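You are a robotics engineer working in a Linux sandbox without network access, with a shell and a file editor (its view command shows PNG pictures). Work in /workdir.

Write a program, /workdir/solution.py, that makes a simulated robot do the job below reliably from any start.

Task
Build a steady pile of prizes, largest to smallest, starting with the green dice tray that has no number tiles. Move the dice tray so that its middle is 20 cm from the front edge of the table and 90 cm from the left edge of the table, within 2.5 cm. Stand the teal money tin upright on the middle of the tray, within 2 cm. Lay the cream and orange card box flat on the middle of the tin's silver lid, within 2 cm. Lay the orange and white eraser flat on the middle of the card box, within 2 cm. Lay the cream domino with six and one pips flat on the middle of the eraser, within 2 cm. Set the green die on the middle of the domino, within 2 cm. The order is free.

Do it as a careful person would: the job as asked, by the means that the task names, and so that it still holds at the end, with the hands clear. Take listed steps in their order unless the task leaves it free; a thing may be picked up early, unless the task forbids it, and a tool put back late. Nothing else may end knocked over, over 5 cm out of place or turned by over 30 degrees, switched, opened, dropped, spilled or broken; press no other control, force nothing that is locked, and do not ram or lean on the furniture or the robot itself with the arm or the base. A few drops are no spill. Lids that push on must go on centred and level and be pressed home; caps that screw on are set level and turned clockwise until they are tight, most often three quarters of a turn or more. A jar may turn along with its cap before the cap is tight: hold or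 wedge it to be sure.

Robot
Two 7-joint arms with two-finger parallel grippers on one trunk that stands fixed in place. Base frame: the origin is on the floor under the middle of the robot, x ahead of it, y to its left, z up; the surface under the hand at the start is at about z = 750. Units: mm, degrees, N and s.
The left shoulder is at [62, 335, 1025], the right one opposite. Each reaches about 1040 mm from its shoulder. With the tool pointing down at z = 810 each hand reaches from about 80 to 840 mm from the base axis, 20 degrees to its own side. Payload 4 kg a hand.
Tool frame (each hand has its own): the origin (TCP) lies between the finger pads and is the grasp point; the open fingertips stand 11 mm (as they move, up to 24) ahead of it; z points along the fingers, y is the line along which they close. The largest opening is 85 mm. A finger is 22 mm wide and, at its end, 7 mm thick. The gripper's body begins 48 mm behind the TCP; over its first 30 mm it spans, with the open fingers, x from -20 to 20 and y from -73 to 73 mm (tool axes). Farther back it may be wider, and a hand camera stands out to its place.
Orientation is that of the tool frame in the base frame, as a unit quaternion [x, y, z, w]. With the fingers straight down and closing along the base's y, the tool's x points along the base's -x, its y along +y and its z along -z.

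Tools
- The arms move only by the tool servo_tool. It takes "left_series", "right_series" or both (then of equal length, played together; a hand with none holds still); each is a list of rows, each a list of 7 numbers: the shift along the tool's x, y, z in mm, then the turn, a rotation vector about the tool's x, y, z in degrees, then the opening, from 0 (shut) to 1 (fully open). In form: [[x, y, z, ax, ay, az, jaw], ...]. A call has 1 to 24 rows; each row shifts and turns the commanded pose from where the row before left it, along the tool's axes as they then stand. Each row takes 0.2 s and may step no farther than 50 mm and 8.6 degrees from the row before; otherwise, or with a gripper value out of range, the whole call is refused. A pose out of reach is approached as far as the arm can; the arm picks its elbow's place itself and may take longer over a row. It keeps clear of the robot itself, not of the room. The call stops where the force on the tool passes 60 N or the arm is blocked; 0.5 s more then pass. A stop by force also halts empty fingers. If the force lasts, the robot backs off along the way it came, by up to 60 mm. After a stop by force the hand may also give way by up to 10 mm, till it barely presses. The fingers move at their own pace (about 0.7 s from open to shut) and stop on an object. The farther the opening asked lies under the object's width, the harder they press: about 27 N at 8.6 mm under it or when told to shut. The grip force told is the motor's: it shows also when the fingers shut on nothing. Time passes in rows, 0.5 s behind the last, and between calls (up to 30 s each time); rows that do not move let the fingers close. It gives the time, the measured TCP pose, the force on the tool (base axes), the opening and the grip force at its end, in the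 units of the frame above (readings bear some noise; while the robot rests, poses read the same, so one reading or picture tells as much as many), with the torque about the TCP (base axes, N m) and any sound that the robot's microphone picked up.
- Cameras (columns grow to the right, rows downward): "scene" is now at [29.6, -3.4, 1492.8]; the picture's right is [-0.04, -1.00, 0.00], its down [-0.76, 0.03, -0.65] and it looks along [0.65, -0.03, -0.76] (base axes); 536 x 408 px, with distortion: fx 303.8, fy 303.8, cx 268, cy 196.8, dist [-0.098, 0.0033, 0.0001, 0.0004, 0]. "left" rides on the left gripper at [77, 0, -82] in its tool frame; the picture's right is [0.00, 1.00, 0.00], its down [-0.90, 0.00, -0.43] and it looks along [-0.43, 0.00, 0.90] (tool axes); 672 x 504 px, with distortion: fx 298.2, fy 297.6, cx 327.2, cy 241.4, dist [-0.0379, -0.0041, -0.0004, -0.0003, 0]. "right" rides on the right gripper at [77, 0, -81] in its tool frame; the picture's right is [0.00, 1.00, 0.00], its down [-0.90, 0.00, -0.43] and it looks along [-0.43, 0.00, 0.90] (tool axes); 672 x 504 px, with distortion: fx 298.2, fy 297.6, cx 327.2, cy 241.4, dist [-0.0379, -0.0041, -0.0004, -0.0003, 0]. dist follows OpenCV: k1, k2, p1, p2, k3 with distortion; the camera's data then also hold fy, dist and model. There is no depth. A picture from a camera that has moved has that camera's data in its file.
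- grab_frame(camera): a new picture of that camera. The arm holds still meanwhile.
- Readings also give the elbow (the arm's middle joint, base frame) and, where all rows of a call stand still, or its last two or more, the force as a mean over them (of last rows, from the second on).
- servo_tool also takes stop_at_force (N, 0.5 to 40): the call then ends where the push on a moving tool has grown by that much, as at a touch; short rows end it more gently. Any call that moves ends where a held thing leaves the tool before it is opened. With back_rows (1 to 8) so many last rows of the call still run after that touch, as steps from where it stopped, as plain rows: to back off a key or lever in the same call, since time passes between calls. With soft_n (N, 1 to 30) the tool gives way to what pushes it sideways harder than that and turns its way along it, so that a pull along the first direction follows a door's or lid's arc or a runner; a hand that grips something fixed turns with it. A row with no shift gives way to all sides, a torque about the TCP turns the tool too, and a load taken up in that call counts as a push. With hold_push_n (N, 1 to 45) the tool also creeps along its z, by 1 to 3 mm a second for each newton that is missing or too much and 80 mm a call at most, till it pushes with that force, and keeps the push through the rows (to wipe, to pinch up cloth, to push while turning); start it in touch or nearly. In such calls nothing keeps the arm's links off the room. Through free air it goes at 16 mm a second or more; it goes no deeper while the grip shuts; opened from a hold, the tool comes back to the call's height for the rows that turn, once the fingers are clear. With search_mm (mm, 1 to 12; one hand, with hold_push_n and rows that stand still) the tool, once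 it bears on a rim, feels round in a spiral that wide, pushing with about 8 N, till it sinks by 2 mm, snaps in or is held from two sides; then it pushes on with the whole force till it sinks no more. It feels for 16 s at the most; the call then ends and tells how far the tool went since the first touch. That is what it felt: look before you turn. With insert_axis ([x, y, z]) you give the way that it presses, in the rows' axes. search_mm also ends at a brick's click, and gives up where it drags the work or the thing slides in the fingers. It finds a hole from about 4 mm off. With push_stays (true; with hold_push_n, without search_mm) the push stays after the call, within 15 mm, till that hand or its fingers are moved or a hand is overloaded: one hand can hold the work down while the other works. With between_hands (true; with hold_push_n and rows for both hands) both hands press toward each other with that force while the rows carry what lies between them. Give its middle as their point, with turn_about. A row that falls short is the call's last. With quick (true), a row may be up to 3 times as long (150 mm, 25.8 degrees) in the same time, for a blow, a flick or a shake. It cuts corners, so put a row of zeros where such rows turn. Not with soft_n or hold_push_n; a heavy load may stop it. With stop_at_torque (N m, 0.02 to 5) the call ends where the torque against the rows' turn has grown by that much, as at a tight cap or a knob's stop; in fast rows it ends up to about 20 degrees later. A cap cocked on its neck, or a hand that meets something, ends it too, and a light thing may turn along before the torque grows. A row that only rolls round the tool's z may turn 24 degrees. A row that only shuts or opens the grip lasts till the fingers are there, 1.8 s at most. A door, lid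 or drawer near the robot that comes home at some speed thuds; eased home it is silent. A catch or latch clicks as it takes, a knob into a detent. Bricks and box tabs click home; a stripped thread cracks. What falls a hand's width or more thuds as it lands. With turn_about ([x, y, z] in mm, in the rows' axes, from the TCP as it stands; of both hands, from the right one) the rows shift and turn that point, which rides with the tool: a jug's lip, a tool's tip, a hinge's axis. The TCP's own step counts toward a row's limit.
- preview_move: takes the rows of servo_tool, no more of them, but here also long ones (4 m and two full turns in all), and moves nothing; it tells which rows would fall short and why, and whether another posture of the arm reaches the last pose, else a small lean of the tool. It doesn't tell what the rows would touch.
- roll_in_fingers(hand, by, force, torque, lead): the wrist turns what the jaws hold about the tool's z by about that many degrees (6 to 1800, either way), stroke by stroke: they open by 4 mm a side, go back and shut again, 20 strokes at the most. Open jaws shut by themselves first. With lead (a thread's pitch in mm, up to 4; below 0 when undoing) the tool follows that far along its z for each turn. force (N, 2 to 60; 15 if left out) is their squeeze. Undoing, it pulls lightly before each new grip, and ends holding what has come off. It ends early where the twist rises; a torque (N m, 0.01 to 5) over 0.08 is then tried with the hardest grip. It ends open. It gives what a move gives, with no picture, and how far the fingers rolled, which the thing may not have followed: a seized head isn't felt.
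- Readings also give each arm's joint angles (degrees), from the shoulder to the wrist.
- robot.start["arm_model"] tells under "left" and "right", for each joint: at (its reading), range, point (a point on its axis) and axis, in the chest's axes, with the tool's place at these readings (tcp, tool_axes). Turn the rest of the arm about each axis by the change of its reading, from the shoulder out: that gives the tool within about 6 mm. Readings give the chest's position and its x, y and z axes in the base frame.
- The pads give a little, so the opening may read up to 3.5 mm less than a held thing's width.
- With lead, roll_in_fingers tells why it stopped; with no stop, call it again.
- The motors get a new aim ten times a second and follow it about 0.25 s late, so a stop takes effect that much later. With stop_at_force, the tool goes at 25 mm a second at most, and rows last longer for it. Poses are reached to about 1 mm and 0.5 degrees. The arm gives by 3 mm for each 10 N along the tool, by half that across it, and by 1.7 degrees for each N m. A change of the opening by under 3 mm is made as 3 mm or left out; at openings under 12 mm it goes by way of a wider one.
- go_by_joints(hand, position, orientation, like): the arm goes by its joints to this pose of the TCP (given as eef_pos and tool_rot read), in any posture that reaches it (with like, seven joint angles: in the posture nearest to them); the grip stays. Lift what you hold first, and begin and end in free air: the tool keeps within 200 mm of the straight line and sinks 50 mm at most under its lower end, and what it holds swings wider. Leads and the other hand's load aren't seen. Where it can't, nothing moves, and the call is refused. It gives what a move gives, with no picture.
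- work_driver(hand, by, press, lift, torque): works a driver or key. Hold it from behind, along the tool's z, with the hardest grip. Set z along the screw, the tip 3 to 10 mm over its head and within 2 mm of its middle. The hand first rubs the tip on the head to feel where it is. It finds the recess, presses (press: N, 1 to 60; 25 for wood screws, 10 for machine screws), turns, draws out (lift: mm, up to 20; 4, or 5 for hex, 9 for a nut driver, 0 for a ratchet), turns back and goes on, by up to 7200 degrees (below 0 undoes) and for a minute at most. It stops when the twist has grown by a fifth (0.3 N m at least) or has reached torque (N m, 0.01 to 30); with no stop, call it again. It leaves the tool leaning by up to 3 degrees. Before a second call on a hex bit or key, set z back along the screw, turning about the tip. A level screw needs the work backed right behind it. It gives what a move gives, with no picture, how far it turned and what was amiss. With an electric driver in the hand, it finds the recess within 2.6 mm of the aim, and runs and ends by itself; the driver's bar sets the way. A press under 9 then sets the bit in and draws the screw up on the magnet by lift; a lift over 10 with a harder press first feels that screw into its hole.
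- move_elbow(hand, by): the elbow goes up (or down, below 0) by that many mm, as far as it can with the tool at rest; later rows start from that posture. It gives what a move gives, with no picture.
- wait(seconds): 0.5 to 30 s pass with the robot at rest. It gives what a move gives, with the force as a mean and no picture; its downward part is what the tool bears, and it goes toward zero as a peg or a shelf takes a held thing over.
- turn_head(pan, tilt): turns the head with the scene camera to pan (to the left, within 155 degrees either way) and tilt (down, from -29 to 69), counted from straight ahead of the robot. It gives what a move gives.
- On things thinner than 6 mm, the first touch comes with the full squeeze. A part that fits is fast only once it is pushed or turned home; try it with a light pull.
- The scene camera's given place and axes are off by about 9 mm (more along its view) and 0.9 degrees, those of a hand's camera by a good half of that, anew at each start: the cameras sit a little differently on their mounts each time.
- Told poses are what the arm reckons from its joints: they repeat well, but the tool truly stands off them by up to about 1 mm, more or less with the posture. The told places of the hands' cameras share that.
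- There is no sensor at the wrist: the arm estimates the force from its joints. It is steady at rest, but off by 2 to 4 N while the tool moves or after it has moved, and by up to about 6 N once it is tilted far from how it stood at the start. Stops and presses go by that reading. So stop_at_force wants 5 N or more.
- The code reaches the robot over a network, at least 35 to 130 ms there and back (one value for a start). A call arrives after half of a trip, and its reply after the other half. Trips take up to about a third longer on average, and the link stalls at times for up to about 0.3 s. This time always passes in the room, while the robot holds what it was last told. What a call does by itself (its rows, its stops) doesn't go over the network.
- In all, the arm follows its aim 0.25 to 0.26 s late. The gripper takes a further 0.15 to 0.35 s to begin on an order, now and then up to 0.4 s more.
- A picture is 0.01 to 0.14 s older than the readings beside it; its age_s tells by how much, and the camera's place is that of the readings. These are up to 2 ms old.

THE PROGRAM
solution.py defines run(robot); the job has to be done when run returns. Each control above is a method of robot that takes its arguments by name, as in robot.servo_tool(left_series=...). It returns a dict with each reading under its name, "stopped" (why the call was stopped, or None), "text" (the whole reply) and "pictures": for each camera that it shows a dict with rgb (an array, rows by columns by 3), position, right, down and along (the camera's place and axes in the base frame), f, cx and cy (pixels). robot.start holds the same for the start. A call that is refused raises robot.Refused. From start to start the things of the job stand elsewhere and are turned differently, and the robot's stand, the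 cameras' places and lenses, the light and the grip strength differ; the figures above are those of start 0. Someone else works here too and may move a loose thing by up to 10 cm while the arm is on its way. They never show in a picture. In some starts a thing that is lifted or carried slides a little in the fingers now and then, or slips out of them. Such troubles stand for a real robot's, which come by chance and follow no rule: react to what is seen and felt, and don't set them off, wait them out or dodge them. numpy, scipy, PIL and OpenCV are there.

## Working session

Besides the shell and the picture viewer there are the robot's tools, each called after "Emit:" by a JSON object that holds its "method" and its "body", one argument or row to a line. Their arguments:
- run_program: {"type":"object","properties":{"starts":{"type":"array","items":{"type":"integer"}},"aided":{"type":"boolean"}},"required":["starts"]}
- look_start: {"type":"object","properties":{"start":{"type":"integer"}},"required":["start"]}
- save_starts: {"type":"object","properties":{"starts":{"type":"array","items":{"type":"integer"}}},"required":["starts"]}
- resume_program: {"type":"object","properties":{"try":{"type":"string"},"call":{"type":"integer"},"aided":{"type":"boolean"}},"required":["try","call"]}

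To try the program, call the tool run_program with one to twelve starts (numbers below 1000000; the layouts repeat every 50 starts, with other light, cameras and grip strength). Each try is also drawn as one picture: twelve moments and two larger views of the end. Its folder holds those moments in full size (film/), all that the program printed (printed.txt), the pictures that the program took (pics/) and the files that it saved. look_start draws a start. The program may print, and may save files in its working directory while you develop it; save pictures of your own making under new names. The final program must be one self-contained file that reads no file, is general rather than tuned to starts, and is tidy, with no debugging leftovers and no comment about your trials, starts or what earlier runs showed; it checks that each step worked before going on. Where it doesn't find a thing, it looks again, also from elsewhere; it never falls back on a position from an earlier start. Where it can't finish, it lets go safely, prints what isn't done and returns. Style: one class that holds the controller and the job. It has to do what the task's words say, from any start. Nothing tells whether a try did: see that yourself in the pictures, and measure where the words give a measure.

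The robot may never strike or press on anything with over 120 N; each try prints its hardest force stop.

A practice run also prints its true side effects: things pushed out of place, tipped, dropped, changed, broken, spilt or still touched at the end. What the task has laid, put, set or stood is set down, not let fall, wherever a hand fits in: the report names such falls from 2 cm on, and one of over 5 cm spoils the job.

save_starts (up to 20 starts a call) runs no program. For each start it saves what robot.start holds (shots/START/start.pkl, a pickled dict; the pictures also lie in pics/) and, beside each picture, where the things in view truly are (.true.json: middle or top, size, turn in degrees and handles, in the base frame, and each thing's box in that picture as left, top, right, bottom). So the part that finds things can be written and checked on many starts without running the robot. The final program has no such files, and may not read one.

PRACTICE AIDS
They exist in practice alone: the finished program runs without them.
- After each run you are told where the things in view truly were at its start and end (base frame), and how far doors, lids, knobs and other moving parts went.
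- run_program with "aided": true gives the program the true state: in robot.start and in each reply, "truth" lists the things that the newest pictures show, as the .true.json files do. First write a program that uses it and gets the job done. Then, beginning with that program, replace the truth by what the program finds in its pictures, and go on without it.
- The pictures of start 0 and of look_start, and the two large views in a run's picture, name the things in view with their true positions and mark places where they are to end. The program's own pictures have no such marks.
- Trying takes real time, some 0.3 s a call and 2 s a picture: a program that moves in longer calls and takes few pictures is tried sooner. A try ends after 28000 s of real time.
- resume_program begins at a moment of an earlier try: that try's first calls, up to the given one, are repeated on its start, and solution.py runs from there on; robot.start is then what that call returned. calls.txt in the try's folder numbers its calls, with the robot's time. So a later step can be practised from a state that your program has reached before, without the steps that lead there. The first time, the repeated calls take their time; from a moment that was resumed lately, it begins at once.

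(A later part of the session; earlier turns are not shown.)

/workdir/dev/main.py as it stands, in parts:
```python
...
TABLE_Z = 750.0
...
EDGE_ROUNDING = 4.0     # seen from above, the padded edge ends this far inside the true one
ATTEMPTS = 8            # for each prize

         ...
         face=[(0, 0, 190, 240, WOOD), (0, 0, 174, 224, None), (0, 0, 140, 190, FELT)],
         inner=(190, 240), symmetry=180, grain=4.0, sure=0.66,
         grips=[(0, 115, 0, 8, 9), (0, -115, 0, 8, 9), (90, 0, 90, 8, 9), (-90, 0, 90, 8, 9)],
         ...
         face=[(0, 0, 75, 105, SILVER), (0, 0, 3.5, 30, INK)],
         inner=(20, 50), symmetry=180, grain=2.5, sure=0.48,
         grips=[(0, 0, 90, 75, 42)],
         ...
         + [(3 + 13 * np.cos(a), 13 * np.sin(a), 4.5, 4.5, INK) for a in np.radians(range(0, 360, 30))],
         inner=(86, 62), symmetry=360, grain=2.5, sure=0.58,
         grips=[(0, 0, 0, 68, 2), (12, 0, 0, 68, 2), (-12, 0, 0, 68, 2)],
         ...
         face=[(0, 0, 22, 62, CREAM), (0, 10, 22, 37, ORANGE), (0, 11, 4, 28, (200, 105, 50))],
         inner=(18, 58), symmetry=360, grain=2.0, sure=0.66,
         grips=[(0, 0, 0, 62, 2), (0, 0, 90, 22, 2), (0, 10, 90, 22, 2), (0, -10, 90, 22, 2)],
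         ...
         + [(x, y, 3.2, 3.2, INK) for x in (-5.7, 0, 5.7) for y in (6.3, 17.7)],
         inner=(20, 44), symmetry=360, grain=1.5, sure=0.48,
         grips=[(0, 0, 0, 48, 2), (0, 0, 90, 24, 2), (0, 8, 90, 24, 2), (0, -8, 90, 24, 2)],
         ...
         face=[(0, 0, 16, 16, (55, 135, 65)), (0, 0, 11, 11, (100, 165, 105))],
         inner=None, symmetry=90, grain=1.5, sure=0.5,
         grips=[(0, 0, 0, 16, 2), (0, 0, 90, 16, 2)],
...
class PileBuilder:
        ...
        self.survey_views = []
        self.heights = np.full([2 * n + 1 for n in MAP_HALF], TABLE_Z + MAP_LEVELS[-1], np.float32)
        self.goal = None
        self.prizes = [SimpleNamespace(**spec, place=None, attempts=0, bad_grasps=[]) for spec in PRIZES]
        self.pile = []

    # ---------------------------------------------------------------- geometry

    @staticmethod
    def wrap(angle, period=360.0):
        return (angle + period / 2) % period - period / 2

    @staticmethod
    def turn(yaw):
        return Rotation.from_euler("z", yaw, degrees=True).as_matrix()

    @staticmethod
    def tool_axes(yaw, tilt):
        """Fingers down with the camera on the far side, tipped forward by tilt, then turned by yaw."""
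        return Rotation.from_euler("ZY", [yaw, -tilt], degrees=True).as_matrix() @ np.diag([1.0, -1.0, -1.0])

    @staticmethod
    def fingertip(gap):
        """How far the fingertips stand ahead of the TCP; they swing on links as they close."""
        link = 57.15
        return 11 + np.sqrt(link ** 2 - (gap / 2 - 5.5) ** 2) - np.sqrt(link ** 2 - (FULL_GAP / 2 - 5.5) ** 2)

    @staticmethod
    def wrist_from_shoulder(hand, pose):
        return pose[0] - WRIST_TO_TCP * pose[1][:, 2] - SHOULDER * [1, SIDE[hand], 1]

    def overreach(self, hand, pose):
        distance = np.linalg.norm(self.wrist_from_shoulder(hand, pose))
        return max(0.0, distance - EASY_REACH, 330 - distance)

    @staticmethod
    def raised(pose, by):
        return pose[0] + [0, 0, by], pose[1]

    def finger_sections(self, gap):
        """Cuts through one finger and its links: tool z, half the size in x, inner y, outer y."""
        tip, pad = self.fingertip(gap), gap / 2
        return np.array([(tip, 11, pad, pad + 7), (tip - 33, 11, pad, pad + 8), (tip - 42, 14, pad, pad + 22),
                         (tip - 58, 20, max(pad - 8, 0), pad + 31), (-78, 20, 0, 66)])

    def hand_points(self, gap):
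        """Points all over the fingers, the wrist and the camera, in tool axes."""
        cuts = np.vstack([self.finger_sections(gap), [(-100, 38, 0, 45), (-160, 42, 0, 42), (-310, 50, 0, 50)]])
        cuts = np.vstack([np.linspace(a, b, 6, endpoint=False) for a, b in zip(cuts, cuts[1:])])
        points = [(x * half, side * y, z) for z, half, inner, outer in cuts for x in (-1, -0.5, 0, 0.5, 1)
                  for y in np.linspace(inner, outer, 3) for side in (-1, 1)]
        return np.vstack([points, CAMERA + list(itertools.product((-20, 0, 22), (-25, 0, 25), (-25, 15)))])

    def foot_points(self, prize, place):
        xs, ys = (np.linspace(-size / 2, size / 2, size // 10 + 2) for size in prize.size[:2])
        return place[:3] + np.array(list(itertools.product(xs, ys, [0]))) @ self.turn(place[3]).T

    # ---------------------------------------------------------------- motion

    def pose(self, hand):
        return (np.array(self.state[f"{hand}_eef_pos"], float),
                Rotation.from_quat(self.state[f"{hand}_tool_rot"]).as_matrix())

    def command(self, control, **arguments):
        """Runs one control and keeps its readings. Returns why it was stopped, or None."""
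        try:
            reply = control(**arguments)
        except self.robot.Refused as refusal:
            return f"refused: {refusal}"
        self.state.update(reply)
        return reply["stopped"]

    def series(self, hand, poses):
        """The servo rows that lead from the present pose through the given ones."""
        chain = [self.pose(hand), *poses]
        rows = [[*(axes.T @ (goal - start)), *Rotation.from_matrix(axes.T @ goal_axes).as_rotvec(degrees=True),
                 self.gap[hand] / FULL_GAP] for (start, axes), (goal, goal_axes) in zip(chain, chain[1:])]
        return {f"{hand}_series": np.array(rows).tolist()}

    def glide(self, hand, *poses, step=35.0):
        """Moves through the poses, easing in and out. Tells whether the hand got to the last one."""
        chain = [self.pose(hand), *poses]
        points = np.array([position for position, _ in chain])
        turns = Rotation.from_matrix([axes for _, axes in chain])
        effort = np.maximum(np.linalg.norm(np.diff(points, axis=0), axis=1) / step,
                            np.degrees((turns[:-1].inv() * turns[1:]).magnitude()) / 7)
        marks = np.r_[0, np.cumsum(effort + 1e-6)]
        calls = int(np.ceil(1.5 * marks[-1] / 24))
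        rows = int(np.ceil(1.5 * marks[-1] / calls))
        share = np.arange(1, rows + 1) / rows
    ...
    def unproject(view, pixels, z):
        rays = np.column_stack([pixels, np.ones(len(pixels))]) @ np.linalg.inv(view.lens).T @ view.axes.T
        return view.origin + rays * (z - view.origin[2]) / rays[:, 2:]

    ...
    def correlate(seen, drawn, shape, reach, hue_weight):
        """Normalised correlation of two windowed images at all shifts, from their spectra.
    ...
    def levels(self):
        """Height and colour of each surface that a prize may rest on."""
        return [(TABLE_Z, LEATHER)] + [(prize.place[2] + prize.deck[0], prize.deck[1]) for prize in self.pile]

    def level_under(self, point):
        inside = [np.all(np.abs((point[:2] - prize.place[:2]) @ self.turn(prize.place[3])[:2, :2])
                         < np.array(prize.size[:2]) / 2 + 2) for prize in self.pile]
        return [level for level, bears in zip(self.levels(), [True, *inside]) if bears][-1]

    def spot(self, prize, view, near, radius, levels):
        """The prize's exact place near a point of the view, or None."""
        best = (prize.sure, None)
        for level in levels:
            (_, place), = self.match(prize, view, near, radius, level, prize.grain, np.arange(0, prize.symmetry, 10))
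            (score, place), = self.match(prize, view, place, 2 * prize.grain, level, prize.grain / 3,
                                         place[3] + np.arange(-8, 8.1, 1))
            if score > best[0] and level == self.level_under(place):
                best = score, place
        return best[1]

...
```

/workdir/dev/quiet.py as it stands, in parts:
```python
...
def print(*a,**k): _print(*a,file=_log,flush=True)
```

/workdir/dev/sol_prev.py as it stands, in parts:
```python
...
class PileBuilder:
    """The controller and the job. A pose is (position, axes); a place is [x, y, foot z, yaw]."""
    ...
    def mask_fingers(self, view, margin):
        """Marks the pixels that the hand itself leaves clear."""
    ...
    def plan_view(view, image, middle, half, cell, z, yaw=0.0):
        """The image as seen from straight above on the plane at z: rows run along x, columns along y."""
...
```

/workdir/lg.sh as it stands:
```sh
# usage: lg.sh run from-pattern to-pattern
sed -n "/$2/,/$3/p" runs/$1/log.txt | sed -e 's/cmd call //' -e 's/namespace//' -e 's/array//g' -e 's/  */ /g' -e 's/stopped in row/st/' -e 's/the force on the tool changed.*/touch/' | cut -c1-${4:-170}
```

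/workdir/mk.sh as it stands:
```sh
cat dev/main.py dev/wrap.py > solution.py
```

View /workdir/v/m1.png

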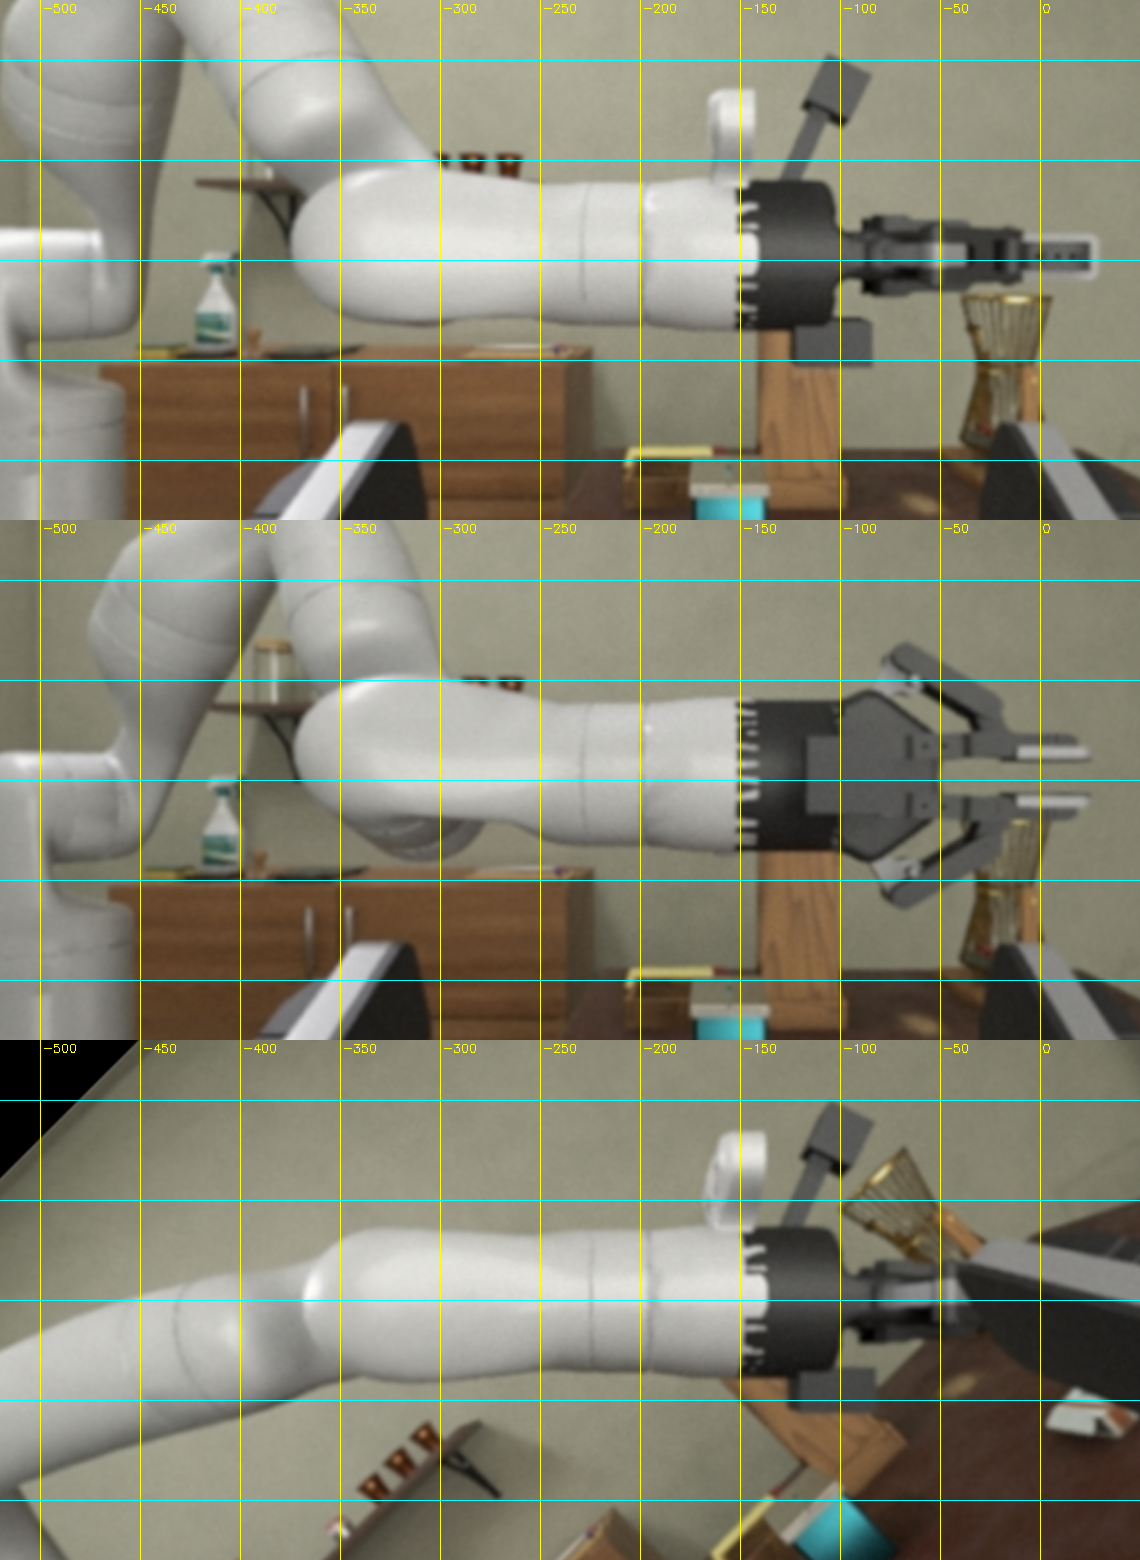

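```bash
cd /workdir && for r in 010_start9 010_start23; do grep -v '^  cmd' runs/$r/log.txt | sed -e 's/namespace//' -e 's/array//g' -e 's/  */ /g' | grep -E 'domino|die' | cut -c1-200; echo; done; sh lg.sh 010_start16 'cand domino' 'spot domino v 35' 260 | tail -9; sh lg.sh 010_start16 'pick card box' 'transfer card box F' 160 | head -12
```

```text
cand domino [([718.9, 393.2, 750. , 0. ]), ([855.8, 151.3, 750. , 180. ]), ([ 528.8, -298.1, 750. , 270. ])] 7.9
spot domino v 30 [719.4 393.2 750. 0. ] [(0.8, 750)] err [-0.6 0.2 0. ] ([720.0, 393.0, 754.0], 0)
grasp domino (grip=(0, 0, 0, 48, 2), yaw=0, tilt=0, gap=72, target=([564.7, 8.3, 878. , 0. ]), hand='left') 0.2
spot domino v 31 [718.9 393.2 750. 0. ] [(0.85, 750)] err [-1.1 0.2 0. ] ([720.0, 393.0, 754.0], 0)
spot domino v 32 [719.4 392.7 750. 1. ] [(0.77, 750)] err [-0.6 -0.3 1. ] ([720.0, 393.0, 754.0], 0)
spot domino v 33 [719.4 392.7 750. 1. ] [(0.77, 750)] err [-0.6 -0.3 1. ] ([720.0, 393.0, 754.0], 0)
pick domino True
transfer domino True
spot domino v 34 None [(0.26, 750), (0.24, 756), (0.5, 846), (0.45, 866), (0.46, 878)] err None ([567.0, 10.0, 882.0], 0)
spot domino v 35 None [(0.25, 750), (0.25, 756), (0.51, 846), (0.45, 866), (0.46, 878)] err None ([567.0, 10.0, 882.0], 0)
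spot domino v 36 None [(0.25, 750), (0.24, 756), (0.49, 846), (0.44, 866), (0.45, 878)] err None ([567.0, 10.0, 882.0], 0)
cand domino [([855.4, 151.1, 750. , 180. ]), ([580.3, 1.1, 750. , 180. ]), ([676.3, 636.9, 750. , 135. ])] 7.9
spot domino v 49 None [(0.45, 750)] err None ([567.0, 10.0, 882.0], 0)
spot domino v 50 [565.3 9.6 878. 1. ] [(0.31, 750), (0.28, 756), (0.33, 846), (0.48, 866), (0.54, 878)] err [-1.7 -0.4 1. ] ([567.0, 10.0, 882.0], 0)
lies domino True [0.6 1.2 0. ]
cand green die [([ 839.8, -328.7, 750. , 30. ]), ([647.8, 701.4, 750. , 15. ]), ([712.3, 701.4, 750. , 75. ])] 1.3
spot green die v 51 [ 840.8 -327.2 750. 34. ] [(0.8, 750)] err [-1.2 1.8 -1. ] ([842.0, -329.0, 758.0], 0)
grasp green die (grip=(0, 0, 0, 16, 2), yaw=0, tilt=25, gap=40, target=([565.3, 9.6, 886. , 1. ]), hand='right') 0.1
spot green die v 52 [ 841.3 -327.7 750. 36. ] [(0.8, 750)] err [-0.7 1.3 1. ] ([842.0, -329.0, 758.0], 0)
spot green die v 53 [ 841.8 -327.2 750. 35. ] [(0.8, 750)] err [-0.2 1.8 0. ] ([842.0, -329.0, 758.0], 0)
spot green die v 54 [ 841.8 -327.2 750. 36. ] [(0.78, 750)] err [-0.2 1.8 1. ] ([842.0, -329.0, 758.0], 0)
pick green die True
transfer green die True
spot green die v 55 [564.8 10.6 886. 0. ] [(0.26, 750), (0.19, 756), (0.63, 846), (0.62, 866), (0.63, 878), (0.61, 886)] err [-1.2 1.6 0. ] ([566.0, 9.0, 894.0], 0)
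lies green die True [-0.5 1. 0. ]

cand domino [([874., 118., 750., 0.]), ([809.5, 149.5, 750. , 165. ]), ([742. , -9.5, 750. , 180. ])] 10.0
spot domino v 30 [872. 115. 750. 0.] [(0.9, 750)] err [-0. -1. 0.] ([872.0, 116.0, 754.0], 0)
grasp domino (grip=(0, 0, 0, 48, 2), yaw=0, tilt=30, gap=72, target=([520.5, -3.2, 878. , 0. ]), hand='left') 0.2
spot domino v 31 [872. 115. 750. 0.] [(0.91, 750)] err [-0. -1. 0.] ([872.0, 116.0, 754.0], 0)
spot domino v 32 [871.5 115. 750. 0. ] [(0.91, 750)] err [-0.5 -1. 0. ] ([872.0, 116.0, 754.0], 0)
spot domino v 33 [871.5 114.5 750. 0. ] [(0.88, 750)] err [-0.5 -1.5 0. ] ([872.0, 116.0, 754.0], 0)
pick domino True
transfer domino True
spot domino v 34 [521. -3.2 878. 0. ] [(0.26, 750), (0.26, 756), (0.61, 846), (0.56, 866), (0.57, 878)] err [ 0. -1.2 0. ] ([521.0, -2.0, 882.0], 0)
lies domino True [0.5 0. 0. ]
cand green die [([ 731.5, -153.5, 750. , 0. ]), ([599.1, 699.6, 750. , 15. ]), ([663.6, 699.6, 750. , 75. ])] 1.7
spot green die v 35 [ 731. -155. 750. 0.] [(0.79, 750), (0.13, 756), (0.4, 846), (0.43, 866), (0.43, 878), (0.42, 886)] err [1. 1. 2.] ([730.0, -156.0, 758.0], 0)
grasp green die (grip=(0, 0, 0, 16, 2), yaw=0, tilt=5, gap=40, target=([521. , -3.2, 886. , 0. ]), hand='right') 0.1
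spot green die v 36 [ 732. -155.5 750. 86. ] [(0.65, 750)] err [ 2. 0.5 -2. ] ([730.0, -156.0, 758.0], 0)
spot green die v 37 [ 735. -155.5 750. 4. ] [(0.57, 750)] err [5. 0.5 6. ] ([730.0, -156.0, 758.0], 0)
spot green die v 38 None [(0.47, 750)] err None ([730.0, -156.0, 758.0], 0)
pick green die True
transfer green die True
spot green die v 39 [518. -2.2 886. 0. ] [(0.23, 750), (0.21, 756), (0.66, 846), (0.7, 866), (0.71, 878), (0.7, 886)] err [ 0. -0.2 -1. ] ([518.0, -2.0, 894.0], 0)
lies green die True [-3. 1. 0.]

spot domino v 34 [720.6 153.4 750. 0. ] [(0.88, 750), (0.49, 756), (0.23, 846), (0.22, 866), (0.23, 878)] err [-0.4 -0.6 0. ] ([721.0, 154.0, 754.0], 0)
grasp domino (grip=(0, 0, 0, 48, 2), yaw=0, tilt=0, gap=72, target=([519.2, 48.5, 878. , 1. ]), hand='left') 0.2
 left 1 [667.3 151.9 958.9] F [0.1, -0.7, -1.6] gap 84.7 0.1 q [ 9 39 -19 70 20 59 -30] t 319.4 
 left 2 [657.9 151.5 999.6] F [1.2, -0.7, -1.0] gap 84.7 0.1 q [ 9 36 -19 68 19 64 -29] t 320.4 
 left 0 [657.9 151.5 999.6] F [1.2, -0.7, -1.0] gap 84.7 0.1 q [ 9 36 -19 68 19 64 -29] t 320.4 refused: it found no way there; nothing moved
 left 4 [ 717.1 153.8 1000.8] F [0.1, 0.1, -1.4] gap 84.7 0.2 q [ 14 64 -17 8 17 107 -16] t 322.2 
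 NOTE left hand out of reach, approached as far as the arm can row 4 (row 4: the arm is stretched; short by 4.0 mm and 1.0 degrees)
 left 6 [719.8 152.7 830.6] F [0.0, -0.7, -1.2] gap 84.7 0.1 q [ 10 65 -17 39 16 77 -21] t 324.1 
spot domino v 35 [720.6 153.4 750. 0. ] [(0.85, 750)] err [-0.4 -0.6 0. ] ([721.0, 154.0, 754.0], 0)
pick card box True
 right 3 [ 868.1 -256.5 789.8] F [-0.9, -1.3, -1.1] gap 66.4 10.7 q [ 7 68 3 44 0 44 -7] t 188.6 
 right 15 [ 763.7 -166.4 789.2] F [-0.7, -0.2, -1.9] gap 63.5 0.1 q [ 20 56 8 73 2 27 -18] t 190.6 st 8 (right hand): the held thing left the tool; the commande
 right 1 [ 763.8 -166.2 788.8] F [-1.5, -0.8, -1.0] gap 85.3 0.1 q [ 20 56 8 73 2 27 -18] t 191.6 
 right 7 [ 763.8 -166.2 849.5] F [-0.2, -1.8, -1.3] gap 85.3 0.0 q [ 20 51 8 71 2 34 -17] t 193.5 
transfer card box False
pick card box True
 right 3 [ 815.1 -211.5 789.4] F [-1.4, -0.6, -1.7] gap 66.4 9.8 q [ 14 67 13 42 -11 57 -6] t 219.8 
 right 13 [658.1 -75.7 827.9] F [-0.7, -0.4, -0.6] gap 66.4 10.2 q [ 35 49 17 76 -10 43 -18] t 223.0 
 right 13 [514.2 50. 885.2] F [0.2, -1.0, -1.3] gap 66.4 10.4 q [ 58 40 23 83 -6 48 -39] t 226.1 
 right 23 5 [513.9 50. 868.2] F [0.0, -0.1, 0.8] gap 66.4 10.4 q [ 58 42 22 84 -6 45 -38] t 230.3 st 18 (right hand): touch
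 right 1 [513.9 50. 868.2] F [-0.1, 0.0, 0.4] gap 84.7 0.1 q [ 58 42 22 84 -6 45 -38] t 231.7 
```

```bash
cd /workdir && cat > dev/off.py <<'E'
import sys; sys.path.insert(0,'/workdir/dev')
import numpy as np, main as M, pickle, cv2, glob
from types import SimpleNamespace as N
np.set_printoptions(suppress=True,precision=1,linewidth=200)
class R:
    start={'left_finger_gap':85,'right_finger_gap':85}
b=M.PileBuilder(R)
PZ={p.name:p for p in b.prizes}
def load(f):
    d=pickle.load(open(f,'rb')); v=N(**d); v.rgb=cv2.imdecode(d['jpg'],1)
    b.mask_fingers(v,3); return v
def setpile(v):
    b.pile=[]
    for n,p in v.pile: PZ[n].place=p; b.pile.append(PZ[n])
def crop(v,c,z,half=60,cell=.5):
    n=int(half/cell); return b.plan_view(v,v.rgb,np.array(c,float),(n,n),cell,z)[::-1,::-1,::-1].copy()
def sheet(ims,cols,out='/workdir/v/m1.png'):
    while len(ims)%cols: ims.append(np.zeros_like(ims[0]))
    cv2.imwrite(out,np.vstack([np.hstack(ims[i:i+cols]) for i in range(0,len(ims),cols)]))
E
python3 - <<'E'
import sys; sys.path.insert(0,'dev')
from off import *
ims=[]
for r,n,nm,h in [(9,34,'domino',4),(9,35,'domino',4),(9,50,'domino',4),(23,34,'domino',4),(16,38,'domino',4),(16,43,'green die',8),(16,44,'green die',8),(16,45,'green die',8),(16,46,'green die',8),(16,40,'green die',8),(16,41,'green die',8),(16,42,'green die',8),(23,36,'green die',8),(23,37,'green die',8),(23,38,'green die',8)]:
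    v=load(f'runs/010_start{r}/v{n:03d}.pkl'); c=v.T[nm]['centre']
    ims.append(crop(v,c[:2],c[2]+h,50,.4))
sheet(ims,5)
E
```

```text
(no output)
```

View /workdir/v/m1.png

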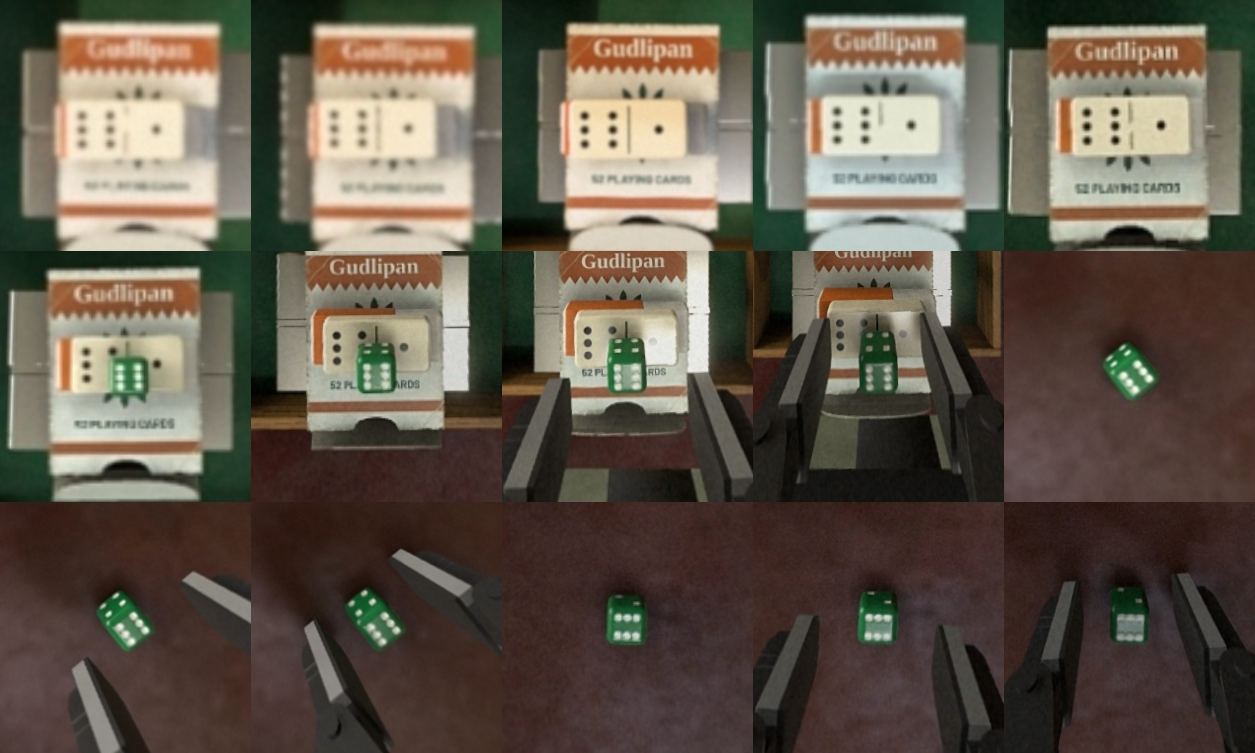

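```bash
cd /workdir && cp dev/main.py dev/main_v1.py && python3 - <<'E'
s=open('dev/main.py').read()
old=s[s.index('    @staticmethod\n    def drawing('):s.index('    @staticmethod\n    def correlate(')]
new='''    @staticmethod
    def drawing(prize, cell, half):
        """The top face at four pixels a mm: colour, cover, window with outline, inner window."""
        length, width = prize.size[:2]
        rim = np.clip(min(length, width) / 4, 5, 12)
        half = int(4 * cell * (half + 1))
        face = np.zeros((2 * half + 1, 2 * half + 1, 4), np.float32)
        counts, outer, inner = (np.full(face.shape[:2], value, np.float32) for value in (1, 0, 0))

        def patch(x, y, size_x, size_y):
            return tuple(slice(round(half + 4 * at - 2 * size), round(half + 4 * at + 2 * size) + 1)
                         for at, size in ((x, size_x), (y, size_y)))

        for *box, paint in prize.face:
            counts[patch(*box)] = paint is not None
            if paint is not None:
                face[patch(*box)] = *paint, 1
        outer[patch(0, 0, length + 2 * rim, width + 2 * rim)] = 1
        if prize.inner:
            inner[patch(0, 0, *prize.inner)] = 1
        return np.dstack([cv2.GaussianBlur(face, (0, 0), max(2.4, 2 * cell)), outer * counts, inner * counts])

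    @staticmethod
    def staged(prize, drawing, ground, lean):
        """The drawing on its ground, with the side walls that show when the foot appears shifted by lean."""
        cover = whole = drawing[..., 3:4]
        outer, inner = drawing[..., 4], drawing[..., 5]
        rgb = drawing[..., :3]
        if prize.side:
            size = int(np.abs(lean).max()) + 1
            smear = np.zeros((2 * size + 1, 2 * size + 1), np.uint8)
            cv2.line(smear, (size, size), np.round(size - lean[::-1]).astype(int).tolist(), 1)
            whole, outer = cv2.dilate(cover, smear)[..., None], cv2.dilate(outer, smear)
            rgb = rgb + (whole - cover) * prize.side
        return rgb + (1 - whole) * ground, outer, inner

    def match(self, prize, view, middle, radius, level, cell, yaws, count=1):
        """The best (score, place) pairs for the prize resting on a level (height, colour) near middle."""
        z = level[0] + prize.size[2]
        lean = (view.origin[:2] - middle[:2]) * prize.size[2] / (view.origin[2] - level[0]) * bool(prize.side)
        reach = (np.broadcast_to(radius, 2) / cell).astype(int)
        half = int((np.hypot(*prize.size[:2]) / 2 + np.abs(lean).max() + 18) / cell)
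        drawing = self.drawing(prize, cell, half)
        blur = max(0.3, 0.4 * cell * view.lens[0, 0] / (view.origin[2] - z))
        gain = np.float32([0.6, 1, 1])
        picture = self.plan_view(view, cv2.GaussianBlur(view.rgb, (0, 0), blur), middle, reach + half, cell, z)
        clear = self.plan_view(view, view.clear, middle, reach + half, cell, z) > 250
        shape = [fft.next_fast_len(size, True) for size in clear.shape]

        def spectra(rgb, window):
            shades = np.moveaxis(self.shades(rgb) * gain, 2, 0)
            return fft.rfft2(np.array([window, *(shades * window), (shades ** 2).sum(axis=0) * window]), shape)

        seen = spectra(picture, clear.astype(np.float32))
        scores = []
        for yaw in yaws:
            warp = cv2.getRotationMatrix2D((0, 0), -yaw, 4 * cell)
            warp[:, 2] = len(drawing) // 2 - warp[:, :2] @ [half, half]
            turned = cv2.warpAffine(drawing, warp, (2 * half + 1, 2 * half + 1),
                                    flags=cv2.INTER_NEAREST | cv2.WARP_INVERSE_MAP)
            rgb, outer, inner = self.staged(prize, turned, level[1], lean / cell)
            windows = [(outer, 2.0), (inner, 0.0)][:2 if prize.inner else 1]
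            self.parts = [self.correlate(seen, spectra(rgb, window), shape, reach, hue_weight)
                                   for window, hue_weight in windows]
            scores.append(np.mean(self.parts, axis=0))
        scores, found = np.array(scores), []
        apart = int(0.6 * max(prize.size[:2]) / cell)
        for _ in range(count):
            k, i, j = np.unravel_index(scores.argmax(), scores.shape)
            found.append((scores[k, i, j], np.array([*(middle[:2] + ([i, j] - reach) * cell), level[0], yaws[k]])))
            scores[:, max(0, i - apart):i + apart + 1, max(0, j - apart):j + apart + 1] = -1
        return found

'''
s=s.replace(old,new)
s=s.replace('inner=(190, 240), symmetry','inner=(190, 240), side=None, symmetry').replace('inner=(20, 50), symmetry','inner=(20, 50), side=None, symmetry')
s=s.replace('inner=(86, 62), symmetry','inner=(86, 62), side=None, symmetry').replace('inner=(18, 58), symmetry','inner=(18, 58), side=None, symmetry').replace('inner=(20, 44), symmetry','inner=(20, 44), side=None, symmetry').replace('inner=None, symmetry','inner=None, side=(35, 95, 48), symmetry')
s=s.replace("place, 2 * prize.grain, level","place, 4 * prize.grain, level")
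open('dev/main.py','w').write(s)
E
cat > t11.py <<'E'
import sys,re; sys.path.insert(0,'dev')
from off import *
from multiprocessing import Pool
name=sys.argv[1]
for a in sys.argv[2:]: exec(a,{'p':PZ[name],'M':M})
def job(a):
    r,n=a; v=load(f'{r}/v{n:03d}.pkl'); setpile(v); p=PZ[name]
    t=v.T.get({'money tin':'money tin lid'}.get(name,name))
    if not t: return None
    c=np.array(t['centre']); zt=c[2]-(85 if name=='money tin' else p.size[2]/2)
    lv=min(b.levels(),key=lambda l:abs(l[0]-zt))
    if abs(lv[0]-zt)>3: return None
    (s0,pl),=b.match(p,v,c+[10,-10,0],100,lv,p.grain,np.arange(0,p.symmetry,10))
    (s,pl),=b.match(p,v,pl,4*p.grain,lv,p.grain/3,pl[3]+np.arange(-8,8.1,1))
    b.match(p,v,pl,0,lv,p.grain/3,[pl[3]])
    parts=[float(x[0,0]) for x in b.parts]
    ob=np.degrees(np.arctan2(np.linalg.norm(v.origin[:2]-c[:2]),v.origin[2]-c[2]))
    return r[5:],n,lv[0],ob,v.origin[2]-c[2],s,parts[0],parts[-1],*(pl[:2]-c[:2]),b.wrap(pl[3]-t['yaw']-90,min(180,p.symmetry))
J=[(r,int(m)) for r in sorted(glob.glob('runs/009*')+glob.glob('runs/010*')) for m in re.findall(f'spot {name} v (\\d+)',open(r+'/log.txt').read()) if int(m)<56]
cv2.setNumThreads(1)
O=[o for o in Pool(4).map(job,J) if o]
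A=np.array([o[2:] for o in O])
for nm,m in (('table',A[:,0]==750),('pile',A[:,0]>750)):
  for n2,m2 in (('steep',A[:,1]<25),('slant',(A[:,1]>=25)&(A[:,2]>110)),('close',(A[:,1]>=25)&(A[:,2]<=110))):
    B=A[m&m2]
    if len(B): print(nm,n2,len(B),'score %.2f min %.2f outer %.2f/%.2f inner %.2f/%.2f'%(B[:,3].mean(),B[:,3].min(),B[:,4].mean(),B[:,4].min(),B[:,5].mean(),B[:,5].min()),'err',B[:,6:].mean(0),'max',np.abs(B[:,6:]).max(0))
E
nproc; time python3 t11.py 'green die'; python3 t11.py domino; python3 t11.py domino 'p.side=(170,170,160)'; python3 t11.py eraser;  python3 t11.py eraser 'p.side=(170,140,110)'; python3 t11.py 'card box'; python3 t11.py 'card box' 'p.side=(150,145,135)'
```

```text
2
table steep 45 score 0.76 min 0.67 outer 0.76/0.67 inner 0.76/0.67 err [-0.6 -0.2  0.5] max [2.5 2.5 5. ]
table slant 3 score 0.69 min 0.66 outer 0.69/0.66 inner 0.69/0.66 err [-0.7 -0.7  0.7] max [1.  2.5 2. ]
table close 2 score 0.65 min 0.59 outer 0.65/0.59 inner 0.65/0.59 err [-1.  -1.8  3. ] max [1. 3. 5.]
pile steep 14 score 0.60 min 0.51 outer 0.60/0.52 inner 0.60/0.52 err [-0.3 -0.2 -1.1] max [2.  1.5 3. ]
pile slant 3 score 0.48 min 0.46 outer 0.48/0.46 inner 0.48/0.46 err [-0.2  0.2 -1.3] max [1.  0.5 2. ]
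pile close 3 score 0.49 min 0.48 outer 0.49/0.48 inner 0.49/0.48 err [-0.7 -0.2 -1.3] max [1.  0.5 2. ]
table steep 23 score 0.87 min 0.81 outer 0.87/0.81 inner 0.87/0.75 err [-0.8 -0.8  0. ] max [2. 2. 0.]
table slant 11 score 0.82 min 0.76 outer 0.81/0.77 inner 0.83/0.74 err [-0.5 -0.4  0.3] max [1.5 2.  1. ]
table close 5 score 0.79 min 0.75 outer 0.75/0.72 inner 0.82/0.79 err [-0.3 -0.7  0.4] max [1.5 2.  1. ]
pile steep 12 score 0.53 min 0.44 outer 0.22/0.10 inner 0.84/0.76 err [-0.8 -0.3  0.3] max [2.  1.5 1. ]
pile slant 1 score 0.15 min 0.15 outer 0.05/0.05 inner 0.26/0.26 err [106.   91.5  18. ] max [106.   91.5  18. ]
table steep 23 score 0.87 min 0.81 outer 0.86/0.79 inner 0.87/0.75 err [-0.8 -0.8  0. ] max [1.5 2.  1. ]
table slant 11 score 0.83 min 0.77 outer 0.83/0.78 inner 0.83/0.74 err [-0.7 -0.4 -0.3] max [2. 2. 1.]
table close 5 score 0.81 min 0.78 outer 0.79/0.76 inner 0.83/0.79 err [-0.6 -0.7 -0.4] max [2. 2. 1.]
pile steep 12 score 0.53 min 0.44 outer 0.22/0.10 inner 0.84/0.76 err [-0.8 -0.3  0.3] max [2.  1.5 1. ]
pile slant 1 score 0.15 min 0.15 outer 0.09/0.09 inner 0.21/0.21 err [112.5  91.5  -2. ] max [112.5  91.5   2. ]
table steep 33 score 0.91 min 0.83 outer 0.87/0.76 inner 0.95/0.89 err [-0.5 -0.4 -0.3] max [2.7 2.  1. ]
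table slant 5 score 0.82 min 0.76 outer 0.73/0.63 inner 0.91/0.88 err [ 2.1  0.  -0.4] max [3.3 0.  1. ]
table close 1 score 0.74 min 0.74 outer 0.61/0.61 inner 0.88/0.88 err [2. 0. 0.] max [2. 0. 0.]
pile steep 9 score 0.92 min 0.90 outer 0.88/0.85 inner 0.95/0.94 err [-0.1 -0.1 -0.2] max [1.3 1.3 1. ]
table steep 33 score 0.90 min 0.81 outer 0.86/0.72 inner 0.95/0.89 err [-0.6 -0.4 -0.5] max [2. 2. 2.]
table slant 5 score 0.80 min 0.73 outer 0.68/0.57 inner 0.91/0.88 err [ 0.8  0.  -1. ] max [2. 0. 1.]
table close 1 score 0.72 min 0.72 outer 0.56/0.56 inner 0.88/0.88 err [ 1.3  0.  -1. ] max [1.3 0.  1. ]
pile steep 9 score 0.92 min 0.90 outer 0.88/0.85 inner 0.95/0.94 err [-0.1 -0.1 -0.2] max [1.3 1.3 1. ]
table steep 30 score 0.81 min 0.71 outer 0.80/0.72 inner 0.82/0.69 err [-0.7 -0.8  0. ] max [2.5 2.5 0. ]
table slant 6 score 0.76 min 0.73 outer 0.72/0.68 inner 0.80/0.77 err [0.1 0.1 0. ] max [2.5 0.8 0. ]
table close 4 score 0.75 min 0.73 outer 0.71/0.68 inner 0.79/0.79 err [-0.4  0.   0. ] max [2.5 0.  0. ]
pile steep 9 score 0.69 min 0.66 outer 0.53/0.49 inner 0.84/0.83 err [-0.6  0.1  0.2] max [1.7 1.7 1. ]
table steep 30 score 0.80 min 0.71 outer 0.79/0.70 inner 0.82/0.69 err [-0.7 -0.9  0. ] max [2.5 2.5 0. ]
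table slant 6 score 0.74 min 0.71 outer 0.68/0.65 inner 0.80/0.77 err [0.1 0.1 0. ] max [2.5 0.8 0. ]
table close 4 score 0.73 min 0.72 outer 0.67/0.65 inner 0.79/0.79 err [-0.6  0.   0. ] max [2.5 0.  0. ]
pile steep 9 score 0.69 min 0.66 outer 0.53/0.49 inner 0.84/0.83 err [-0.6  0.1  0.2] max [1.7 1.7 1. ]
real	0m4.973s
user	0m8.752s
sys	0m0.697s
```

```bash
cd /workdir && python3 - <<'E'
s=open('dev/main.py').read()
s=s.replace("gain = np.float32([0.6, 1, 1])","gain = np.float32([GAIN, 1, 1])").replace("ATTEMPTS = 8 ","GAIN=0.6\nATTEMPTS = 8 ")
s=s.replace("scores.append(np.mean(self.parts, axis=0))","scores.append(np.average(self.parts, axis=0, weights=[1, 1 if level[0] < TABLE_Z + 50 else 3][:len(self.parts)]))")
open('dev/main.py','w').write(s)
E
cat > t12.py <<'E'
import sys,re; sys.path.insert(0,'dev')
from off import *
from multiprocessing import Pool
name=sys.argv[1]
for a in sys.argv[2:]: exec(a,{'p':PZ[name],'M':M})
def job(f):
    v=load(f); setpile(v); p=PZ[name]
    if v.mount is None and not v.pile: 
        pass
    t=v.T.get({'money tin':'money tin lid'}.get(name,name))
    out=[]
    if p in b.pile: return out
    for lv in b.levels():
        mid=b.unproject(v,[v.lens[:2,2]-[0,40]],750)[0] if lv[0]==750 else b.pile[0].place
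        if np.linalg.norm(mid[:2]-v.origin[:2])>400: continue
        for s0,pl in b.match(p,v,mid,200 if lv[0]==750 else 120,lv,p.grain,np.arange(0,p.symmetry,10),count=2):
            (s,pl),=b.match(p,v,pl,4*p.grain,lv,p.grain/3,pl[3]+np.arange(-8,8.1,2))
            if lv!=b.level_under(pl): continue
            if t and np.linalg.norm(pl[:2]-t['centre'][:2])<25: continue
            out.append((round(float(s),2),f[9:],pl))
    return out
J=[f for r in sorted(glob.glob('runs/009*')+glob.glob('runs/010*')) for f in sorted(glob.glob(r+'/v0[0-4]*.pkl'))[::3]]
cv2.setNumThreads(1)
O=sorted([o for x in Pool(2).map(job,J) for o in x],key=lambda o:-o[0])
for o in O[:6]: print(o)
E
for g in 0.6 0.3; do python3 t11.py 'green die' "M.GAIN=$g"; python3 t12.py 'green die' "M.GAIN=$g"; done;  python3 t11.py domino; time python3 t12.py domino
```

```text
table steep 45 score 0.76 min 0.67 outer 0.76/0.67 inner 0.76/0.67 err [-0.6 -0.2  0.5] max [2.5 2.5 5. ]
table slant 3 score 0.69 min 0.66 outer 0.69/0.66 inner 0.69/0.66 err [-0.7 -0.7  0.7] max [1.  2.5 2. ]
table close 2 score 0.65 min 0.59 outer 0.65/0.59 inner 0.65/0.59 err [-1.  -1.8  3. ] max [1. 3. 5.]
pile steep 14 score 0.60 min 0.51 outer 0.60/0.52 inner 0.60/0.52 err [-0.3 -0.2 -1.1] max [2.  1.5 3. ]
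pile slant 3 score 0.48 min 0.46 outer 0.48/0.46 inner 0.48/0.46 err [-0.2  0.2 -1.3] max [1.  0.5 2. ]
pile close 3 score 0.49 min 0.48 outer 0.49/0.48 inner 0.49/0.48 err [-0.7 -0.2 -1.3] max [1.  0.5 2. ]
Still running in the background as job /tmp/bash_jobs.1000/6aa7cea92d70 (pid 3330).
```

```bash
cd /workdir && top -bn1 | head -12; cat /tmp/bash_jobs.1000/6aa7cea92d70/stdout | tail -8
```

```text
top - 19:31:11 up  2:49,  0 users,  load average: 0.15, 0.37, 0.39
Tasks: 85 total, 1 running, 84 sleep, 0 d-sleep, 0 stopped, 0 zombie
%Cpu(s):  0.0 us,  0.0 sy,  0.0 ni,100.0 id,  0.0 wa,  0.0 hi,  0.0 si,  0.0 st 
MiB Mem :   3984.7 total,   3533.2 free,    518.4 used,    114.3 buff/cache     
MiB Swap:      0.0 total,      0.0 free,      0.0 used.   3466.4 avail Mem 

  PID USER      PR  NI    VIRT    RES    SHR S  %CPU  %MEM     TIME+ COMMAND
    1 root      10 -10   65624  13680  10072 S   0.0   0.3   0:36.65 process_a+
    2 root      20   0       0      0      0 S   0.0   0.0   0:00.00 kthreadd
    3 root      20   0       0      0      0 S   0.0   0.0   0:00.00 pool_work+
    4 root       0 -20       0      0      0 I   0.0   0.0   0:00.00 kworker/R+
    5 root       0 -20       0      0      0 I   0.0   0.0   0:00.00 kworker/R+
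table steep 45 score 0.76 min 0.67 outer 0.76/0.67 inner 0.76/0.67 err [-0.6 -0.2  0.5] max [2.5 2.5 5. ]
table slant 3 score 0.69 min 0.66 outer 0.69/0.66 inner 0.69/0.66 err [-0.7 -0.7  0.7] max [1.  2.5 2. ]
table close 2 score 0.65 min 0.59 outer 0.65/0.59 inner 0.65/0.59 err [-1.  -1.8  3. ] max [1. 3. 5.]
pile steep 14 score 0.60 min 0.51 outer 0.60/0.52 inner 0.60/0.52 err [-0.3 -0.2 -1.1] max [2.  1.5 3. ]
pile slant 3 score 0.48 min 0.46 outer 0.48/0.46 inner 0.48/0.46 err [-0.2  0.2 -1.3] max [1.  0.5 2. ]
pile close 3 score 0.49 min 0.48 outer 0.49/0.48 inner 0.49/0.48 err [-0.7 -0.2 -1.3] max [1.  0.5 2. ]
```

```bash
cd /workdir && kill -- -$(cat /tmp/bash_jobs.1000/6aa7cea92d70/pid); python3 - <<'E'
s=open('dev/main.py').read()
s=s.replace("""        lean = (view.origin[:2] - middle[:2]) * prize.size[2] / (view.origin[2] - level[0]) * bool(prize.side)
""","""        depth = max(view.origin[2] - z, 50)
        lean = np.clip((view.origin[:2] - middle[:2]) / (depth + prize.size[2]), -2, 2) * prize.size[2] * bool(prize.side)
""").replace("view.lens[0, 0] / (view.origin[2] - z))","view.lens[0, 0] / depth)")
open('dev/main.py','w').write(s)
E
sed -i 's/^cv2.setNumThreads(1)//; s/Pool(2).map(job,J)/map(job,J)/; s/\[::3\]/[::4]/' t12.py
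for g in 0.6 0.3; do timeout 100 python3 t11.py 'green die' "M.GAIN=$g"; timeout 200 python3 t12.py 'green die' "M.GAIN=$g"; done;  timeout 100 python3 t11.py domino
```

```text
table steep 45 score 0.76 min 0.67 outer 0.76/0.67 inner 0.76/0.67 err [-0.6 -0.2  0.5] max [2.5 2.5 5. ]
table slant 3 score 0.69 min 0.66 outer 0.69/0.66 inner 0.69/0.66 err [-0.7 -0.7  0.7] max [1.  2.5 2. ]
table close 2 score 0.65 min 0.59 outer 0.65/0.59 inner 0.65/0.59 err [-1.  -1.8  3. ] max [1. 3. 5.]
pile steep 14 score 0.60 min 0.51 outer 0.60/0.52 inner 0.60/0.52 err [-0.3 -0.2 -1.1] max [2.  1.5 3. ]
pile slant 3 score 0.48 min 0.46 outer 0.48/0.46 inner 0.48/0.46 err [-0.2  0.2 -1.3] max [1.  0.5 2. ]
pile close 3 score 0.49 min 0.48 outer 0.49/0.48 inner 0.49/0.48 err [-0.7 -0.2 -1.3] max [1.  0.5 2. ]
(0.35, 'start3/v009.pkl', array([681.5, 602.3, 750. ,  48. ]))
(0.34, 'start3/v009.pkl', array([712. , 657.3, 750. ,  76. ]))
(0.33, 'start22/v009.pkl', array([703.6, 697.6, 750. ,  12. ]))
(0.33, 'start23/v009.pkl', array([639.3, 647.3, 750. ,  62. ]))
(0.32, 'start16/v029.pkl', array([810.2,  77.6, 750. ,  12. ]))
(0.31, 'start101/v037.pkl', array([969.7,  85.4, 750. ,  88. ]))
table steep 45 score 0.79 min 0.66 outer 0.79/0.68 inner 0.79/0.68 err [-0.6 -0.2  0.6] max [2.5 2.5 5. ]
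table slant 3 score 0.71 min 0.68 outer 0.71/0.67 inner 0.71/0.67 err [-1.  -0.8  0.7] max [1.5 3.  2. ]
table close 2 score 0.66 min 0.60 outer 0.66/0.60 inner 0.66/0.60 err [-1.  -1.8  3. ] max [1. 3. 5.]
pile steep 14 score 0.63 min 0.52 outer 0.63/0.53 inner 0.63/0.53 err [-0.3 -0.1 -0.6] max [2.  1.5 2. ]
pile slant 3 score 0.49 min 0.48 outer 0.49/0.48 inner 0.49/0.48 err [-0.8  0.2 -1.3] max [1.5 0.5 2. ]
pile close 3 score 0.49 min 0.47 outer 0.48/0.46 inner 0.48/0.46 err [-0.8 -0.2 -1.3] max [1.  0.5 2. ]
(0.32, 'start3/v009.pkl', array([647. , 658.8, 750. ,  88. ]))
(0.31, 'start101/v037.pkl', array([969.7,  85.4, 750. ,  88. ]))
(0.31, 'start16/v029.pkl', array([810.7,  77.1, 750. ,  10. ]))
(0.31, 'start16/v037.pkl', array([811.1,  78.3, 750. ,  48. ]))
(0.31, 'start23/v001.pkl', array([ 492.2, -859.2,  750. ,   88. ]))
(0.31, 'start3/v009.pkl', array([712. , 657.3, 750. ,  78. ]))
table steep 23 score 0.87 min 0.81 outer 0.87/0.81 inner 0.87/0.75 err [-0.8 -0.8  0. ] max [2. 2. 0.]
table slant 11 score 0.82 min 0.76 outer 0.81/0.77 inner 0.83/0.74 err [-0.5 -0.4  0.3] max [1.5 2.  1. ]
table close 5 score 0.79 min 0.75 outer 0.75/0.72 inner 0.82/0.79 err [-0.3 -0.7  0.4] max [1.5 2.  1. ]
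pile steep 12 score 0.69 min 0.60 outer 0.22/0.10 inner 0.84/0.76 err [-0.8 -0.3  0.3] max [2.  1.5 1. ]
pile slant 1 score 0.20 min 0.20 outer 0.05/0.05 inner 0.26/0.26 err [106.   91.5  18. ] max [106.   91.5  18. ]
```

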